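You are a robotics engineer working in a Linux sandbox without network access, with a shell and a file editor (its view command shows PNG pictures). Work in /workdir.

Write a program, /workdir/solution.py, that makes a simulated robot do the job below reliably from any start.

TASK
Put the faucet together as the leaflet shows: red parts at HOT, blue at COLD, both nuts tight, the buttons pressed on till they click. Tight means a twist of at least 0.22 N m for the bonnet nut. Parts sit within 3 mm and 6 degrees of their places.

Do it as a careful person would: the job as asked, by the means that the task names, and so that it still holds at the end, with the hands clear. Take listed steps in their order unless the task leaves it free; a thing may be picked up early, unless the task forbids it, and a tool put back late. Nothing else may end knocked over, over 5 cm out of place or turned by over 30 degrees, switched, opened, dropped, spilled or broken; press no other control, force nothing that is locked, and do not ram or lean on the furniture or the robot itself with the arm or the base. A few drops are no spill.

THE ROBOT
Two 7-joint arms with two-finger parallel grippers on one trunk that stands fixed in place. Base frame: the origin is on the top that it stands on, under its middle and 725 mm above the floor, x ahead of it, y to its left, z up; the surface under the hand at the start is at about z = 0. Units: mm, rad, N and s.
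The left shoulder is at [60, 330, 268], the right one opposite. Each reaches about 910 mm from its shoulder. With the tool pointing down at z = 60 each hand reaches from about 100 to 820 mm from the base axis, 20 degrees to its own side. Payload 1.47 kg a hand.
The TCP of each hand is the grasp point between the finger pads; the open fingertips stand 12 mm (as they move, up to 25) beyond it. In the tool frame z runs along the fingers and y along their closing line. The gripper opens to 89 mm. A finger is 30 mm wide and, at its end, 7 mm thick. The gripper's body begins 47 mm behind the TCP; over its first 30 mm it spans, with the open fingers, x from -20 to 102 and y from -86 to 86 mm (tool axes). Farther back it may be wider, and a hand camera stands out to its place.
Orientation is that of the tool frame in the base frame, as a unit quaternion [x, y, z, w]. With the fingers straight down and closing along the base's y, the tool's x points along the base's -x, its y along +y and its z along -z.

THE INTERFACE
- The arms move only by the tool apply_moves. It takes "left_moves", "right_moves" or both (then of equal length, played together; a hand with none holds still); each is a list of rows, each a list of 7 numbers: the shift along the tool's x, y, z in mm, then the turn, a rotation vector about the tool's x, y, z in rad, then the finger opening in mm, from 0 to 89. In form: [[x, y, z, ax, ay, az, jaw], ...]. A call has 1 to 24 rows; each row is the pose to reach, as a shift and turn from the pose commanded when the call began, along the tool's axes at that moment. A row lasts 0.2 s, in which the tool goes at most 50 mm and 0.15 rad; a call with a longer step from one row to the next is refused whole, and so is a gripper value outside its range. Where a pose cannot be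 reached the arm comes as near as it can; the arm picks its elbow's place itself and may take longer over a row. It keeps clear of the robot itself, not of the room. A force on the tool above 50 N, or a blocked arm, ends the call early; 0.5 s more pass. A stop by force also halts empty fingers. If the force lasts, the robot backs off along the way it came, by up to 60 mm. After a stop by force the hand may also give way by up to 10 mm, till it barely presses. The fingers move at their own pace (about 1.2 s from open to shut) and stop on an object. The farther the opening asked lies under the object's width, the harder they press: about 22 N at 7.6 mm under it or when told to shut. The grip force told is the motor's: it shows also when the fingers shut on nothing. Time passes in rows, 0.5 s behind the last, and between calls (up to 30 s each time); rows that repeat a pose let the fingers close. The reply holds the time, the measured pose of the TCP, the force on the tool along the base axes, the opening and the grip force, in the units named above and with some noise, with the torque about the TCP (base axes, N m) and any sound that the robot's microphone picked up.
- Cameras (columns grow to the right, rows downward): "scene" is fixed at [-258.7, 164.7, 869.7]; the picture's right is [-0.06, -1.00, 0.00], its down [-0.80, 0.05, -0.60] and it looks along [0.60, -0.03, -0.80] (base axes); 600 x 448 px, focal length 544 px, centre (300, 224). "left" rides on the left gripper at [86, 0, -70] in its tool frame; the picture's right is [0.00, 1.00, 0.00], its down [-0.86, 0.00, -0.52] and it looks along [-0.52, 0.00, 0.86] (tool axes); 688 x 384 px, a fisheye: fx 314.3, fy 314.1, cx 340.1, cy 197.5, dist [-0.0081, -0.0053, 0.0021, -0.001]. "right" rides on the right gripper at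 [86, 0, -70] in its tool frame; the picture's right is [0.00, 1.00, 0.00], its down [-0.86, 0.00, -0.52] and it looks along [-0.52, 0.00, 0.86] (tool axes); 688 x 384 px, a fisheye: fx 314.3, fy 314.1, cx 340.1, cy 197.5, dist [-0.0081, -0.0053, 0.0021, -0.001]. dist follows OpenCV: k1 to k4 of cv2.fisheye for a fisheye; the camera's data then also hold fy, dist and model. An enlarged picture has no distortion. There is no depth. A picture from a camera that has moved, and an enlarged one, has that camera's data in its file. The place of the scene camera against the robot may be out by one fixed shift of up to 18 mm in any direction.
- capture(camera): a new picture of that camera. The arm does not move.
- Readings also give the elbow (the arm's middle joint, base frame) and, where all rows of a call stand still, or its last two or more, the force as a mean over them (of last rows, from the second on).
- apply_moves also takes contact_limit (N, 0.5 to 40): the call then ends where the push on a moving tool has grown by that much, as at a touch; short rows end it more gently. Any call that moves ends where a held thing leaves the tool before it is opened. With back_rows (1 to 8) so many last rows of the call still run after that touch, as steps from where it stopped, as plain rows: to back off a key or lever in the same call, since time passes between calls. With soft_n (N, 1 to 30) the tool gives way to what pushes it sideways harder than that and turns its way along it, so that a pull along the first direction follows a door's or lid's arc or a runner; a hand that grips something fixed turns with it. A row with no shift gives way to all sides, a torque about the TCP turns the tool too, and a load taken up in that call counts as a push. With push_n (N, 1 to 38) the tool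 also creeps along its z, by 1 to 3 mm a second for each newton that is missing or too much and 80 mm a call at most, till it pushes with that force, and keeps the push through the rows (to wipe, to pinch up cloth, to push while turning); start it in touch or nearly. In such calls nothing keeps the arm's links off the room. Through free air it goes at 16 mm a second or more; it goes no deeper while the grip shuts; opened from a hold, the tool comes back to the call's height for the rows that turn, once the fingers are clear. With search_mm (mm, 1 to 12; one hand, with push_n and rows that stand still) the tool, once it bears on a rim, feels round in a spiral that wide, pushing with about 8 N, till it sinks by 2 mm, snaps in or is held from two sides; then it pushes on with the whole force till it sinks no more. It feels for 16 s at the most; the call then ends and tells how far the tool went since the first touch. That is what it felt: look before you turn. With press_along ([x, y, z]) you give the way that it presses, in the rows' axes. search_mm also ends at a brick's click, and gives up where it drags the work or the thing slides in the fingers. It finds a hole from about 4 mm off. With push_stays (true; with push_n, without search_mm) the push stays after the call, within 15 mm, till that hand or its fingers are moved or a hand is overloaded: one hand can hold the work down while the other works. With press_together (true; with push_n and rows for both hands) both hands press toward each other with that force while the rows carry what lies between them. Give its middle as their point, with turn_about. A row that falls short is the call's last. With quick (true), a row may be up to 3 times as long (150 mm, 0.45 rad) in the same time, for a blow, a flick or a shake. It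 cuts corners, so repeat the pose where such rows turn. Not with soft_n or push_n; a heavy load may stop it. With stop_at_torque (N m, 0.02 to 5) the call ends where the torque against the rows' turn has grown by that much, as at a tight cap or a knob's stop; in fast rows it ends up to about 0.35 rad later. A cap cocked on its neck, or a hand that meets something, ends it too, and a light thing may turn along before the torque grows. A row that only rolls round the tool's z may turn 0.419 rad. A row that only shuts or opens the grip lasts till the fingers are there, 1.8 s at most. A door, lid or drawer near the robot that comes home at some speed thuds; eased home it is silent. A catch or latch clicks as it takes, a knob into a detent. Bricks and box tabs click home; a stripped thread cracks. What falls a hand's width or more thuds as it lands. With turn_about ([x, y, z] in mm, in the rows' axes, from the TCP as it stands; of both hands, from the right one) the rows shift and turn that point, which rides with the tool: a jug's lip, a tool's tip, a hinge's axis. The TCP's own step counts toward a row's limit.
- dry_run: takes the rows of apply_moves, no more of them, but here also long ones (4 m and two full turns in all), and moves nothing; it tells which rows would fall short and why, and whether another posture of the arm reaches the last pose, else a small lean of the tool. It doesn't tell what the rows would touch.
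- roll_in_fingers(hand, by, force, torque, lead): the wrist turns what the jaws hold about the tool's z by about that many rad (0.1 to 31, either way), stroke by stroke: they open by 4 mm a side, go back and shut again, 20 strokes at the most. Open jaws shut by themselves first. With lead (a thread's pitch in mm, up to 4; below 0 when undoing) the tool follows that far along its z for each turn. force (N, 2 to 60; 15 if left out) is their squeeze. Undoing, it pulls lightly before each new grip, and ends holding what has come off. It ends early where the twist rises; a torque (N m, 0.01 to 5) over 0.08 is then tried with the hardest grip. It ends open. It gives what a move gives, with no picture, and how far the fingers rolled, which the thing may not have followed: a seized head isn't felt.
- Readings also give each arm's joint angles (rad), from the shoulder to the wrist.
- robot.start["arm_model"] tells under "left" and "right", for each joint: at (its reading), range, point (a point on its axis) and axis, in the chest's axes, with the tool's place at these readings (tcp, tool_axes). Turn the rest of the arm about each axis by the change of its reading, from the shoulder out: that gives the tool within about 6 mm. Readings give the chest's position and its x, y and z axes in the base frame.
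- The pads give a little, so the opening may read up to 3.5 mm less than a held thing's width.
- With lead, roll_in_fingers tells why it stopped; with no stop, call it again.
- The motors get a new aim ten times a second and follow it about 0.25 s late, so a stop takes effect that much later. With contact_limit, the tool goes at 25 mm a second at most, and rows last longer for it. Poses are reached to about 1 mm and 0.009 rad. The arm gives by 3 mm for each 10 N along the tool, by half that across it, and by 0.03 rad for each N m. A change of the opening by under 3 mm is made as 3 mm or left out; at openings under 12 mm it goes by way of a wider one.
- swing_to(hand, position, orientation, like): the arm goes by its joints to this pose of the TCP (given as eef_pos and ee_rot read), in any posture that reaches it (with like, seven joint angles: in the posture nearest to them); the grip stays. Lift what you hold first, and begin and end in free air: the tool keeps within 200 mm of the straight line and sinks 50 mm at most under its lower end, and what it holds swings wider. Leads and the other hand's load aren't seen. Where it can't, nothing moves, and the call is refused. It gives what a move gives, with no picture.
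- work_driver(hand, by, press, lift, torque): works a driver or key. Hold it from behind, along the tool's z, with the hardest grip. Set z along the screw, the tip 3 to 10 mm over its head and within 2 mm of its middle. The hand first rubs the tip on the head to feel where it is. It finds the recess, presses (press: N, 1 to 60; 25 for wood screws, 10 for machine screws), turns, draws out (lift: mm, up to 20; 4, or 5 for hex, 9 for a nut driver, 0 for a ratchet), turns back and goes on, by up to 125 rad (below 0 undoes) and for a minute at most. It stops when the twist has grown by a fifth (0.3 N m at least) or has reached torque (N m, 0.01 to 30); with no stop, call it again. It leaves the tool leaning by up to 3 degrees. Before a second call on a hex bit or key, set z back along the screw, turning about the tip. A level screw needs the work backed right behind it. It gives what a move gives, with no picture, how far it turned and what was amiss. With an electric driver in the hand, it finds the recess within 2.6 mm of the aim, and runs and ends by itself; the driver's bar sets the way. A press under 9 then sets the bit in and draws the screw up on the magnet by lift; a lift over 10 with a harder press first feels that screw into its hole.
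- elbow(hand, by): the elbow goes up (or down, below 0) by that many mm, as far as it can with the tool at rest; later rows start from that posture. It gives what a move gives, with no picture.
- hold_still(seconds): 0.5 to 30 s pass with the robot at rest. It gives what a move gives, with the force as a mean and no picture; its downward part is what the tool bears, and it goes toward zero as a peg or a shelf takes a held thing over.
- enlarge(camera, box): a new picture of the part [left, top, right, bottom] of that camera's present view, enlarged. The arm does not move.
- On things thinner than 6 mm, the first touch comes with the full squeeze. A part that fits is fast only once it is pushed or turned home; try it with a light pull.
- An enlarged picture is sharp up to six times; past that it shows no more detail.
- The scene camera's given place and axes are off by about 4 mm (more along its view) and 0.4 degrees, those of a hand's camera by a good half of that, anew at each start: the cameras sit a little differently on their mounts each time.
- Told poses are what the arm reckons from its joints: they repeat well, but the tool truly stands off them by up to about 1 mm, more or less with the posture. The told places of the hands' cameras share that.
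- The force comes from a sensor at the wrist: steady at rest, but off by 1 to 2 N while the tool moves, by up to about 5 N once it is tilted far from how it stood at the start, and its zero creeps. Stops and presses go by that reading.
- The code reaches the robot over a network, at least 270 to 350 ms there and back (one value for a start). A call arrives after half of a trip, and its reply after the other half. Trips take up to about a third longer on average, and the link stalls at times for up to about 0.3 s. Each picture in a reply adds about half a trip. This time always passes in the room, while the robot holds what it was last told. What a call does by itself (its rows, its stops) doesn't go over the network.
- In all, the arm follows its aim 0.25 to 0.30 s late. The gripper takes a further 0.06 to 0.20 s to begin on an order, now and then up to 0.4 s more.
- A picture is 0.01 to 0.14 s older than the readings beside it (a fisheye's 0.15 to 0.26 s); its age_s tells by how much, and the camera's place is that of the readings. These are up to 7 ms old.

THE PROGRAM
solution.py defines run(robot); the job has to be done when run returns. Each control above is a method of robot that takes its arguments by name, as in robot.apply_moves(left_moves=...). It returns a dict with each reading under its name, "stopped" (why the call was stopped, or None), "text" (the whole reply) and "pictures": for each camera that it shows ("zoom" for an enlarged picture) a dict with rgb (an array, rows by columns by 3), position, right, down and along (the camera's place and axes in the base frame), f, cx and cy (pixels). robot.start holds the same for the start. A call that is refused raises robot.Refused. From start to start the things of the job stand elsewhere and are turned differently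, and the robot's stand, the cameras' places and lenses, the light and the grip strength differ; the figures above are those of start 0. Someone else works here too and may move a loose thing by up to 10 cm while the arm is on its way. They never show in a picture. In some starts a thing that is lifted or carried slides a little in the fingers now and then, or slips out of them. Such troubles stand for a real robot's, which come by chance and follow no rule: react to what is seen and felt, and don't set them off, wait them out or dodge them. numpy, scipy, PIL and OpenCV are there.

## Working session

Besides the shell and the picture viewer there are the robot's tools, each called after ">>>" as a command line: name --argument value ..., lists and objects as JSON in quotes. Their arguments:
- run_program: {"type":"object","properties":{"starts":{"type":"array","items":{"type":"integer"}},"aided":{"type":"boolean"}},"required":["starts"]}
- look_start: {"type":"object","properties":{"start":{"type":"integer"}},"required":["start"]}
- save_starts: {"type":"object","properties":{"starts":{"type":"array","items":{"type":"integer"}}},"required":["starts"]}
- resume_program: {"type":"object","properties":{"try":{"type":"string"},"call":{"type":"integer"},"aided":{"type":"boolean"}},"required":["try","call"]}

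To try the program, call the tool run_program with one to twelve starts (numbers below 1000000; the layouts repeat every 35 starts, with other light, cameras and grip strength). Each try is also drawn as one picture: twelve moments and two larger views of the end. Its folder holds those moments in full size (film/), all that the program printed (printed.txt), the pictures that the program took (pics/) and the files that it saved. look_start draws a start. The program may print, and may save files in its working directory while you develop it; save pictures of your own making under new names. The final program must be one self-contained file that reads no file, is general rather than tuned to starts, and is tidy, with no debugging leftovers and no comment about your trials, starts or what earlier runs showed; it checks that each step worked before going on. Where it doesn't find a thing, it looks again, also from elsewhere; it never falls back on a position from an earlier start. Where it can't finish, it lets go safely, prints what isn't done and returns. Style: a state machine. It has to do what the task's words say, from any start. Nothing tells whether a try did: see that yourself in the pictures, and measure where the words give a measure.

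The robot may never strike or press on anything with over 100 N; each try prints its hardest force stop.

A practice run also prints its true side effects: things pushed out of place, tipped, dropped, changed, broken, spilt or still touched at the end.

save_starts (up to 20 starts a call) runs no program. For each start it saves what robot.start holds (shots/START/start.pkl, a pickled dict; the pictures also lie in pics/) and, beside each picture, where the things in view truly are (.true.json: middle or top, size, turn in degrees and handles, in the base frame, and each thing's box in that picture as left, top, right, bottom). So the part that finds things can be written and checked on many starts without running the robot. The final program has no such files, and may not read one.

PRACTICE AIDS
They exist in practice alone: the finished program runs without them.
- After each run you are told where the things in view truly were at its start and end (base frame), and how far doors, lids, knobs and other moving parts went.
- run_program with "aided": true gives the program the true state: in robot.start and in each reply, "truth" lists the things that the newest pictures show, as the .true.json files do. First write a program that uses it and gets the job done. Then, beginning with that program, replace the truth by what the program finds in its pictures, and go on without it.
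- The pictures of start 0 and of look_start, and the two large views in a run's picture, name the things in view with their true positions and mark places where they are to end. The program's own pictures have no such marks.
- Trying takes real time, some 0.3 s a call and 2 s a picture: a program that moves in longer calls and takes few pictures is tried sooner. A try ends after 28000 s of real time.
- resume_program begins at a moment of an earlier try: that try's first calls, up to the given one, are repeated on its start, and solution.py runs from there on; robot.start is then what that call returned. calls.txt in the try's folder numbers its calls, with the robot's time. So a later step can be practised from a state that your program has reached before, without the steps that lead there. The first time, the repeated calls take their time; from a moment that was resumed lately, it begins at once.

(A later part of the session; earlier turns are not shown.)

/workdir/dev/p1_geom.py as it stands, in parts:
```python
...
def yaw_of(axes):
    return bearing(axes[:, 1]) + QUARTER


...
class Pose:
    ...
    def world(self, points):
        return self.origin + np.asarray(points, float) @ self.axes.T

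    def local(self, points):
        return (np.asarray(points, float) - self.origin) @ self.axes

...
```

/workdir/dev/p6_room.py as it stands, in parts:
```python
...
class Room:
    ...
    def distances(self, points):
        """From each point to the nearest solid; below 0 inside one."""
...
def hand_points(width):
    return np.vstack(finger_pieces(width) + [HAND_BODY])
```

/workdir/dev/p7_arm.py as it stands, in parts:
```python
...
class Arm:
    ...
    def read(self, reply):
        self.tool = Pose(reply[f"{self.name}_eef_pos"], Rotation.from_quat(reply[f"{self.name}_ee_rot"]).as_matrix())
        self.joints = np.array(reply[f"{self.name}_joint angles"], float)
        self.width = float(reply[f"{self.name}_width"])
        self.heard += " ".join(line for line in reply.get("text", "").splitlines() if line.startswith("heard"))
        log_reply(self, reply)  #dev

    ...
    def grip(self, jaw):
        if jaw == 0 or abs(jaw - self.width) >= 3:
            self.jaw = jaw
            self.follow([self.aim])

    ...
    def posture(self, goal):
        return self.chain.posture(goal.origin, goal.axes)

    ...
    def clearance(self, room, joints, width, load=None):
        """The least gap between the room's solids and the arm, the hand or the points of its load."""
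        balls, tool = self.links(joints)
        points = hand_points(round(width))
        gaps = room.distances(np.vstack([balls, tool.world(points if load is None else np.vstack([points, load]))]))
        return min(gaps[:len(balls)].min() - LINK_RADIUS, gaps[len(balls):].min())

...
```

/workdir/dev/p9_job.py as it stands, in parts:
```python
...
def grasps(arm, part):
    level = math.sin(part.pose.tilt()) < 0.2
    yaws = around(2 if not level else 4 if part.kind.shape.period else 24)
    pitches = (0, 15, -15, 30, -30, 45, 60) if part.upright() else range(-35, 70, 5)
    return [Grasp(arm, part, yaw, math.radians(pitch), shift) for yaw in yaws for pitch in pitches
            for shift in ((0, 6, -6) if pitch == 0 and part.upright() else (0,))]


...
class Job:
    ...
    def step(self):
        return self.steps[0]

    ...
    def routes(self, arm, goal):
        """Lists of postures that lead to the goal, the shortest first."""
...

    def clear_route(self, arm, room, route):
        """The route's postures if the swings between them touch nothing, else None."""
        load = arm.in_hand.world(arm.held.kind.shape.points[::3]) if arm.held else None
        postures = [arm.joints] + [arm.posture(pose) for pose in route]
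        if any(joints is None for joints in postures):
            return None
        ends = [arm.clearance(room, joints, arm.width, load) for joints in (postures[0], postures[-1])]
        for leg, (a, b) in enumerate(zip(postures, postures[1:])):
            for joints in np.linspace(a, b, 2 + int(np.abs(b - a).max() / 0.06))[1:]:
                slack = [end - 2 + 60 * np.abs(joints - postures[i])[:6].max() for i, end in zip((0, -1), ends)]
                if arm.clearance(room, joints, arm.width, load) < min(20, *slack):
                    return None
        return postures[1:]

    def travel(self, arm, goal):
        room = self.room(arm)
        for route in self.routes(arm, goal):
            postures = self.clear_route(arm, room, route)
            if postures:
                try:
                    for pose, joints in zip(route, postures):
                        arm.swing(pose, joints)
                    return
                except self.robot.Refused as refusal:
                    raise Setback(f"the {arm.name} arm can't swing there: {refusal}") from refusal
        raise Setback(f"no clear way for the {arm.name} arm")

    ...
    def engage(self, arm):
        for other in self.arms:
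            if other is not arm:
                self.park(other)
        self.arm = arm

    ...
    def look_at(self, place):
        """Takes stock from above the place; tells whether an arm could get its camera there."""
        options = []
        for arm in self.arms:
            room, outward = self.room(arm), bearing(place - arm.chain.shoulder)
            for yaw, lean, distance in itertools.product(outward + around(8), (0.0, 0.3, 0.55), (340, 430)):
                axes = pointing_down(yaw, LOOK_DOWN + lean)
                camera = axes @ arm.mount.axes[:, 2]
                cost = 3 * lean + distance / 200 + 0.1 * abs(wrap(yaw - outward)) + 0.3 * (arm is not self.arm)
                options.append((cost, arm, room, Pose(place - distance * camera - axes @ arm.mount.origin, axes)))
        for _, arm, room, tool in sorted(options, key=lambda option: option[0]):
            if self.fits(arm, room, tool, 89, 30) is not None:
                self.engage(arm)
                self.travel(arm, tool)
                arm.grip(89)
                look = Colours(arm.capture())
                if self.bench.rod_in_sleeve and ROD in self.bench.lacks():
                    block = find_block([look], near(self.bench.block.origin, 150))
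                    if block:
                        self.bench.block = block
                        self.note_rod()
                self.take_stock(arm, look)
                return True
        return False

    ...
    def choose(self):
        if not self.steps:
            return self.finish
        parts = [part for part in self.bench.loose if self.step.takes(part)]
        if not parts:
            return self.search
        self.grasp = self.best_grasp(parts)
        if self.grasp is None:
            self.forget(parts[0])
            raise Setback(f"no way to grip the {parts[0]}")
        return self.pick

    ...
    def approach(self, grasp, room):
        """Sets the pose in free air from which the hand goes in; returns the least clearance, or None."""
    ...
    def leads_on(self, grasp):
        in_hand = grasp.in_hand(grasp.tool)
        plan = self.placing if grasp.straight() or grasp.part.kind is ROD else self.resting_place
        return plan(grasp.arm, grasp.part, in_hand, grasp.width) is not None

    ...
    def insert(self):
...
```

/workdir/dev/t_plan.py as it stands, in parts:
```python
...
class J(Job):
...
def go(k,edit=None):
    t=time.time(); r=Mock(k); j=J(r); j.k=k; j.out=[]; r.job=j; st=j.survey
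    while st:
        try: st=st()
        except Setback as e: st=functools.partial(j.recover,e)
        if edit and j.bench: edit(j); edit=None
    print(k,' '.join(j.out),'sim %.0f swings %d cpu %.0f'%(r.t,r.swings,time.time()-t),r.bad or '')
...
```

```bash
kill -- -$(cat /tmp/bash_jobs.1000/891a1e9479ff/pid); cd /workdir/dev; cat /tmp/a.txt | uniq -c | tail -12
python3 - <<'E'
s=open('p9_job.py').read()
s=s.replace("""        if not self.steps:
            return self.finish
        parts =""","""        if not self.steps or self.step.setbacks >= self.PATIENCE:
            return self.finish
        parts =""")
open('p9_job.py','w').write(s)
E
timeout 100 python3 t_plan.py 10; grep grasp /tmp/devlog.txt | tail -3
cat > /tmp/d.py <<'E'
import sys; sys.argv=['x']; sys.path.insert(0,'/workdir/dev')
from t_plan import *
o=J.travel
def tr(s,arm,goal):
    try: o(s,arm,goal)
    except Setback:
        room=s.room(arm); print('from',arm.tool.origin,arm.joints,'to',goal.origin,np.degrees(yaw_of(goal.axes)),arm.posture(goal))
        for route in s.routes(arm,goal):
            P=[arm.joints]+[arm.posture(p) for p in route]
            print([p.origin.round() for p in route],[None if a is None or b is None else int(min(arm.clearance(room,q,arm.width) for q in np.linspace(a,b,20))) for a,b in zip(P,P[1:])])
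        raise SystemExit
J.travel=tr
go(0)
E
timeout 100 python3 /tmp/d.py
```

```text
      1 5 Rc(6) Lc(25) Rn(54) Rn(25) Rh(28) Rh(8) Rb(38) Rb(45) Rr(25) sim 437 swings 36 cpu 5 
      1 The faucet is put together.
      1 6 Lc(5) Lc(30) Rn(26) Ln(2) Rh(25) Rh(26) Rb(7) Rb(55) Rr(25) sim 441 swings 38 cpu 5 
     10 Setback: no clear way for the left arm.
      1 Not done: red button at HOT, blue button at COLD, rod at the middle
      1 7 Rc(30) Rc(38) Rn(5) Ln(5) Lh(51) Rh(27) Lb(42) Lb(34) Lb(34) Lb(34) Lb(34) Lb(34) Lb(34) Lb(34) Lb(34) Lb(34) sim 370 swings 29 cpu 9 
      1 The faucet is put together.
      1 8 Lc(56) Lc(40) Ln(21) Rn p0 s6(2) Rn(43) Lh(47) Lh(23) Lb(21) Lb(54) Lr(25) sim 454 swings 39 cpu 5 
      1 Setback: the nut needs another grip.
      1 Setback: no way to grip the nut.
      1 Not done: nut at COLD, handle at HOT, handle at COLD, red button at HOT, blue button at COLD, rod at the middle
      1 9 Lc(43) Lc(30) Ln(5) Rn p-30 s0(5) sim 209 swings 24 cpu 5 
The faucet is put together.
10 Lc(33) Lc(5) Rn(31) Rn(41) Rh(29) Rh(7) Rb(27) Rb(31) Rr(25) sim 423 swings 36 cpu 4 
 352.3 grasp ('right', 'red button', array([ 582.  , -198.  ,   27.08]), array([-3.,  0.]), 0, np.float64(1.723670951221418))
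 376.4 grasp ('right', 'blue button', array([ 680.  , -385.  ,   27.08]), array([2., 0.]), 0, np.float64(2.189819071443628))
 398.2 grasp ('right', 'rod', array([207.41,  28.2 ,  91.  ]), array([75.,  0.]), 0, np.float64(0.8778565295961049))
from [ 345.69 -279.64  400.  ] [ 0.17 -0.59  0.    2.08  0.    1.66 -0.  ] to [  14.56 -125.94   91.87] 17.0 [ 2.25 -0.58  0.    3.01 -0.58  1.    2.34]
[array([  15., -126.,   92.])] [-6]
[array([  15., -126.,  200.]), array([  15., -126.,   92.])] [10, 25]
[array([  15., -126.,  200.]), array([  15., -126.,   92.])] [10, 25]
[array([  15., -126.,  250.]), array([  15., -126.,   92.])] [14, 23]
[array([  15., -126.,  250.]), array([  15., -126.,   92.])] [14, 23]
[array([  15., -126.,  330.]), array([  15., -126.,   92.])] [17, 24]
[array([  15., -126.,  330.]), array([  15., -126.,   92.])] [17, 24]
[array([  15., -126.,  420.]), array([  15., -126.,   92.])] [17, 10]
[array([ 346., -280.,  420.]), array([  15., -126.,   92.])] [40, -6]
[array([ 346., -280.,  420.]), array([  15., -126.,  420.]), array([  15., -126.,   92.])] [40, 17, 10]
[array([  15., -126.,  500.]), array([  15., -126.,   92.])] [15, -1]
[array([ 346., -280.,  500.]), array([  15., -126.,   92.])] [40, -17]
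[array([ 346., -280.,  500.]), array([  15., -126.,  500.]), array([  15., -126.,   92.])] [40, 17, -1]
[array([335., -39., 400.]), array([  15., -126.,  400.]), array([  15., -126.,   92.])] [40, -18, 14]
[array([ 346., -280.,  500.]), array([300., -75., 500.]), array([  15., -126.,  500.]), array([  15., -126.,   92.])] [40, 47, -12, -1]
```

```bash
cd /workdir/dev; python3 - <<'E'
s=open('p9_job.py').read()
s=s.replace("def clear_route(self, arm, room, route):","def clear_route(self, arm, room, route, gap):")
s=s.replace("< min(20, *slack)","< min(gap, *slack)")
s=s.replace("""        for route in self.routes(arm, goal):
            postures = self.clear_route(arm, room, route)
""","""        for gap, route in ((gap, route) for gap in (20, 8) for route in self.routes(arm, goal)):
            postures = self.clear_route(arm, room, route, gap)
""")
s=s.replace("""        self.engage(arm)
        arm.grip(grasp.opening)
        self.travel(arm, grasp.hover)
""","""        self.engage(arm)
        arm.grip(grasp.opening)
        self.step.shunned.append((arm, grasp.tool.axes))
        self.travel(arm, grasp.hover)
        self.step.shunned.pop()
""")
open('p9_job.py','w').write(s)
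E
cat > /tmp/d.py <<'E'
import sys; k=int(sys.argv[1]); sys.argv=['x']; sys.path.insert(0,'/workdir/dev')
from t_plan import *
o=J.travel
def tr(s,arm,goal):
    try: o(s,arm,goal)
    except Setback:
        room=s.room(arm); print('from',arm.tool.origin,arm.joints,'to',goal.origin,np.degrees(yaw_of(goal.axes)),arm.posture(goal))
        for route in s.routes(arm,goal):
            P=[arm.joints]+[arm.posture(p) for p in route]
            print([p.origin.round() for p in route],[None if a is None or b is None else int(min(arm.clearance(room,q,arm.width) for q in np.linspace(a,b,20))) for a,b in zip(P,P[1:])])
        raise SystemExit
J.travel=tr
ob=J.best_grasp
def bg(s,parts):
    g=ob(s,parts)
    if g is None:
        for part in parts:
          print(part,part.pose.origin,'in faucet',s.bench.faucet.local(part.pose.origin),'in leaflet',s.bench.leaflet.local(part.pose.origin))
          for arm in s.arms:
            room=s.room(arm,part); R=[]
            for g in grasps(arm,part):
                a=s.approach(g,room); R.append((round(float(room.distances(g.tool.world(hand_points(round(g.opening)))).min()),1),round(math.degrees(yaw_of(g.tool.axes))),round(math.degrees(g.pitch)),g.shift,arm.posture(g.tool) is not None,a and round(float(a),1),a and s.leads_on(g)))
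            print(arm.name,sorted(R,key=lambda r:-r[0])[:8])
        raise SystemExit
    return g
J.best_grasp=bg
go(k)
E
for k in 7 2 9; do timeout 100 python3 /tmp/d.py $k; done
```

```text
The faucet is put together.
7 Rc(30) Rc(38) Rn(5) Ln(5) Lh(51) Rh(27) Lb(42) Lb(19) Lr(25) sim 441 swings 36 cpu 4 
red button [531. -94.   0.] in faucet [-76.26  47.3    0.  ] in leaflet [151.19 107.9    0.  ]
left [(0.3, -86, 0, -6, True, None, None), (0.3, 94, 0, 6, True, None, None), (-3.1, 184, 15, 0, True, None, None), (-3.3, 109, 0, 6, True, None, None), (-3.7, -86, 0, 0, True, None, None), (-3.7, 94, 0, 0, True, None, None), (-4.5, -86, 15, 0, True, None, None), (-4.7, -86, 30, 0, True, None, None)]
right [(0.3, -86, 0, -6, True, None, None), (0.3, 94, 0, 6, True, None, None), (-3.1, 184, 15, 0, True, None, None), (-3.3, 109, 0, 6, True, None, None), (-3.7, -86, 0, 0, True, None, None), (-3.7, 94, 0, 0, True, None, None), (-4.5, -86, 15, 0, True, None, None), (-4.7, -86, 30, 0, True, None, None)]
Setback: the nut needs another grip.
nut [263. 121.   0.] in faucet [129.12  23.21   0.  ] in leaflet [416.81  46.07   0.  ]
left [(4.7, 129, -30, 0, False, None, None), (4.3, -51, 45, 0, False, None, None), (4.2, 144, -30, 0, False, None, None), (3.8, -36, 45, 0, False, None, None), (-0.5, 114, -15, 0, True, None, None), (-0.9, 159, -15, 0, True, None, None), (-1.7, 129, -15, 0, True, None, None), (-1.7, 144, -15, 0, True, None, None)]
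right [(4.7, 129, -30, 0, True, None, None), (4.3, -51, 45, 0, True, None, None), (4.2, 144, -30, 0, True, None, None), (3.8, -36, 45, 0, True, None, None), (-0.5, 114, -15, 0, True, None, None), (-0.9, 159, -15, 0, True, None, None), (-1.7, 129, -15, 0, True, None, None), (-1.7, 144, -15, 0, True, None, None)]
```

```bash
cd /workdir/dev; ls -la; cat p1_geom.py p2_kin.py
```

```text
total 196
drwxr-xr-x 2 agent agent  4096 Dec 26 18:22 .
drwxr-xr-x 7 agent agent  4096 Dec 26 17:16 ..
-rw-r--r-- 1 agent agent  4492 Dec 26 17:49 base0.py
-rw-r--r-- 1 agent agent   507 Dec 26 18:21 build.py
-rw-r--r-- 1 agent agent  1776 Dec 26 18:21 devlog.py
-rw-r--r-- 1 agent agent   983 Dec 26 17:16 e1.py
-rw-r--r-- 1 agent agent  1098 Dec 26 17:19 e2.py
-rw-r--r-- 1 agent agent  2176 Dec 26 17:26 e3.py
-rw-r--r-- 1 agent agent   366 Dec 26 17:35 e4.py
-rw-r--r-- 1 agent agent  1271 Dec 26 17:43 e5.py
-rw-r--r-- 1 agent agent  1841 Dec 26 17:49 e6.py
-rw-r--r-- 1 agent agent  2590 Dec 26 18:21 lib.py
-rw-r--r-- 1 agent agent  6997 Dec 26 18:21 p1_geom.py
-rw-r--r-- 1 agent agent  2263 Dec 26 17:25 p2_kin.py
-rw-r--r-- 1 agent agent  6979 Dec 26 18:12 p3_survey.py
-rw-r--r-- 1 agent agent 18235 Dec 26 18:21 p5_parts.py
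-rw-r--r-- 1 agent agent  4806 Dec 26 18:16 p6_room.py
-rw-r--r-- 1 agent agent  8337 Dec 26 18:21 p7_arm.py
-rw-r--r-- 1 agent agent  9192 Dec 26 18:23 p8_bench.py
-rw-r--r-- 1 agent agent 28710 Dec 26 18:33 p9_job.py
-rw-r--r-- 1 agent agent  2442 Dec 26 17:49 s19.py
-rw-r--r-- 1 agent agent   554 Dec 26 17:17 sheet.py
-rw-r--r-- 1 agent agent  1390 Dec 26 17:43 t_cal.py
-rw-r--r-- 1 agent agent  1027 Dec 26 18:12 t_fit0.py
-rw-r--r-- 1 agent agent  4231 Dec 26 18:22 t_plan.py
-rw-r--r-- 1 agent agent   696 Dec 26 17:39 t_survey.py
-rw-r--r-- 1 agent agent  1038 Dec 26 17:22 util.py
-rw-r--r-- 1 agent agent  2106 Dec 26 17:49 x_common.py
import copy
import functools
import itertools
import math
import re

import cv2
import numpy as np
from scipy import ndimage
from scipy.optimize import least_squares
from scipy.spatial.transform import Rotation

# --------------------------------------------------------------------------
# Sizes of the things (mm). The faucet's frame lies between its seats, x along the spout.
# --------------------------------------------------------------------------

BOARD_TOP, BOARD_HALF, BOARD_MIDDLE = 40.0, (75.0, 115.0), (25.0, 0.0)
LABEL_AHEAD, LABEL_HALF = 52.0, (12.0, 26.0)
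SEAT_OFFSET, SEAT_TOP, SEAT_BORE = 50.8, 80.2, 10.5
ROD_BEHIND, TUBE_TOP = -17.0, 92.0
THREAD_LEAD = 1.5
BLOCK_TOP, BLOCK_HALF, BLOCK_HOLE, BLOCK_ROD = 24.0, (70.0, 55.0), (40.0, -27.0), (0.0, 30.0)
LEAFLET_HALF, LEAFLET_TOP, LEAFLET_LEAN = (96.5, 210.0), 265.0, 134.0

# --------------------------------------------------------------------------
# Geometry (mm and rad; base frame unless told otherwise)
# --------------------------------------------------------------------------

UP = np.array([0.0, 0.0, 1.0])
QUARTER = math.pi / 2


def wrap(angle, period=2 * math.pi):
    return (angle + period / 2) % period - period / 2


def turn(vector):
    """The rotation matrix of a rotation vector."""
    return cv2.Rodrigues(np.asarray(vector, float))[0]


def rotvec(matrix):
    return Rotation.from_matrix(matrix).as_rotvec()


def spin(angle):
    return turn([0.0, 0.0, angle])


def heading(angle):
    return np.array([math.cos(angle), math.sin(angle), 0.0])


def bearing(vector):
    return math.atan2(vector[1], vector[0])


def unit(vector):
    return vector / np.linalg.norm(vector, axis=-1, keepdims=True)


def at_height(point, z):
    return np.array([point[0], point[1], z], float)


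def apart(a, b):
    """The level distance between two points."""
    return math.hypot(a[0] - b[0], a[1] - b[1])


def pointing_down(yaw, pitch=0.0):
    """Tool axes with the camera's side toward yaw; pitch swings the tips that way."""
    return spin(yaw) @ np.diag([1.0, -1.0, -1.0]) @ turn([0.0, pitch, 0.0])


def yaw_of(axes):
    return bearing(axes[:, 1]) + QUARTER


def circle(radius, z, angles):
    angles = np.asarray(angles, float)
    return np.column_stack([radius * np.cos(angles), radius * np.sin(angles),
                            np.full(len(angles), float(z))])


def around(count):
    return np.arange(count) * 2 * math.pi / count


class Pose:
    """A place and a set of axes (the columns of a matrix)."""

    def __init__(self, origin, axes):
        self.origin, self.axes = np.array(origin, float), np.array(axes, float)

    def world(self, points):
        return self.origin + np.asarray(points, float) @ self.axes.T

    def local(self, points):
        return (np.asarray(points, float) - self.origin) @ self.axes

    def carrying(self, inner):
        return Pose(self.world(inner.origin), self.axes @ inner.axes)

    def inverse(self):
        return Pose(-self.origin @ self.axes, self.axes.T)

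    def moved(self, shift):
        return Pose(self.origin + shift, self.axes)

    def turned(self, vector, about):
        rotation = turn(vector)
        return Pose(about + rotation @ (self.origin - about), rotation @ self.axes)

    def tilt(self):
        return math.acos(np.clip(self.axes[2, 2], -1, 1))


class Frame(Pose):
    """The place and yaw of a thing that stands level."""

    def __init__(self, origin, yaw):
        super().__init__(origin, spin(yaw))
        self.yaw = float(yaw)

    def local_grid(self):
        x, y = np.meshgrid(GRID_X - self.origin[0], GRID_Y - self.origin[1], indexing="ij")
        return x * self.axes[0, 0] + y * self.axes[1, 0], x * self.axes[0, 1] + y * self.axes[1, 1]


class View:
    """A picture with its camera's pose and lens."""

    def __init__(self, picture, position=None, axes=None):
        self.rgb = np.asarray(picture["rgb"])
        self.position = np.array(picture["position"] if position is None else position, float)
        self.axes = camera_axes(picture) if axes is None else axes
        self.focal = np.array([picture["f"], picture.get("fy", picture["f"])], float)
        self.centre = np.array([picture["cx"], picture["cy"]], float) - 0.5
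        self.bend = picture["dist"] if picture.get("model") == "fisheye" else None
        self.size = np.array(self.rgb.shape[1::-1])

    def reduced(self, factor):
        small = copy.copy(self)
        small.size = self.size // factor
        small.rgb = cv2.resize(self.rgb, tuple(small.size.tolist()), interpolation=cv2.INTER_AREA)
        small.focal, small.centre = self.focal / factor, (self.centre + 0.5) / factor - 0.5
        return small

    def _stretch(self, angle):
        return 1 + sum(k * angle ** (2 * i + 2) for i, k in enumerate(self.bend))

    def project(self, points):
        local = (np.asarray(points, float) - self.position) @ self.axes
        side, depth = local[..., :2], local[..., 2:]
        if self.bend is None:
            return self.centre + self.focal * side / np.maximum(depth, 1e-3)
        radius = np.linalg.norm(side, axis=-1, keepdims=True) + 1e-9
        angle = np.arctan2(radius, depth)
        return self.centre + self.focal * side / radius * angle * self._stretch(np.minimum(angle, 1.4))

    def rays(self, pixels):
        side = (np.asarray(pixels, float) - self.centre) / self.focal
        if self.bend is None:
            depth = np.ones(side.shape[:-1] + (1,))
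        else:
            radius = np.linalg.norm(side, axis=-1, keepdims=True) + 1e-9
            angle = radius
            for _ in range(4):
                angle = radius / self._stretch(angle)
            side, depth = side / radius * np.sin(angle), np.cos(angle)
        return unit(np.concatenate([side, depth], -1)) @ self.axes.T

    def on_level(self, pixels, z):
        """Where the rays of these pixels meet the level plane at height z."""
        rays = self.rays(pixels)
        return self.position + rays * (z - self.position[2]) / np.minimum(rays[..., 2:], -0.02)

    def shows(self, pixels, margin=0.0):
        return np.all((pixels >= margin) & (pixels <= self.size - 1 - margin), axis=-1)

    def scale(self, point):
        """Pixels to the mm at a point."""
        offset = np.asarray(point, float) - self.position
        return self.focal[0] / (offset @ self.axes[:, 2] if self.bend is None else np.linalg.norm(offset))


def camera_axes(picture):
    axes = np.column_stack([picture[key] for key in ("right", "down", "along")])
    return Rotation.from_matrix(axes).as_matrix()


def sample(image, pixels):
    """The image's values at pixel positions of any shape."""
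    flat = np.asarray(pixels, np.float32).reshape(-1, 2)
    count = len(flat)
    flat = np.resize(flat, (count // 1024 + 1, 1024, 2))
    values = cv2.remap(image, flat, None, cv2.INTER_LINEAR, borderMode=cv2.BORDER_REPLICATE)
    return values.reshape((-1,) + image.shape[2:])[:count].reshape(np.shape(pixels)[:-1] + image.shape[2:])


class Chain:
    """An arm's kinematics, for judging reach and posture."""

    def __init__(self, model, chest, shoulder_sign):
        self.zero = np.array(model["at"], float)
        self.limits = np.array(model["range"], float)
        self.points = np.array(model["point"], float) + chest
        self.axes = unit(np.array(model["axis"], float))
        self.tcp = np.array(model["tcp"], float) + chest
        self.tool = Rotation.from_matrix(np.array(model["tool_axes"], float).T).as_matrix()
        self.shoulder = self.points[0]
        self.sign = shoulder_sign

    def forward(self, joints):
        """The joints' points and axes, the TCP and the tool's axes."""
        rotation, shift = np.eye(3), np.zeros(3)
        points, axes = np.empty((7, 3)), np.empty((7, 3))
        for i in range(7):
            points[i], axes[i] = rotation @ self.points[i] + shift, rotation @ self.axes[i]
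            rotation = rotation @ turn(self.axes[i] * (joints[i] - self.zero[i]))
            shift = points[i] - rotation @ self.points[i]
        return points, axes, rotation @ self.tcp + shift, rotation @ self.tool

    def posture(self, position, tool, seed=None):
        """Elbow-up joint angles that reach the pose with some range to spare, or None."""
        if seed is None:
            outward = bearing(position - self.shoulder)
            seed = [-self.sign * outward, 0.0, 0.0, 2.1, 0.0, 1.0,
                    self.sign * wrap(yaw_of(tool) - outward)]
        joints = np.array(seed, float)
        free = [0, 1, 3, 4, 5, 6]
        for _ in range(40):
            points, axes, tcp, now = self.forward(joints)
            error = np.concatenate([position - tcp, 200 * cv2.Rodrigues(tool @ now.T)[0].ravel()])
            if np.abs(error).max() < 0.3:
                break
            jacobian = np.hstack([np.cross(axes, tcp - points), 200 * axes])[free].T
            step = jacobian.T @ np.linalg.solve(jacobian @ jacobian.T + 25 * np.eye(6), error)
            joints[free] += step * min(1.0, 0.4 / np.abs(step).max())
        else:
            return None
        spare = np.minimum(joints - self.limits[:, 0], self.limits[:, 1] - joints)
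        return joints if spare.min() > 0.06 and spare[6] > 0.2 and joints[3] > 0.62 else None
```

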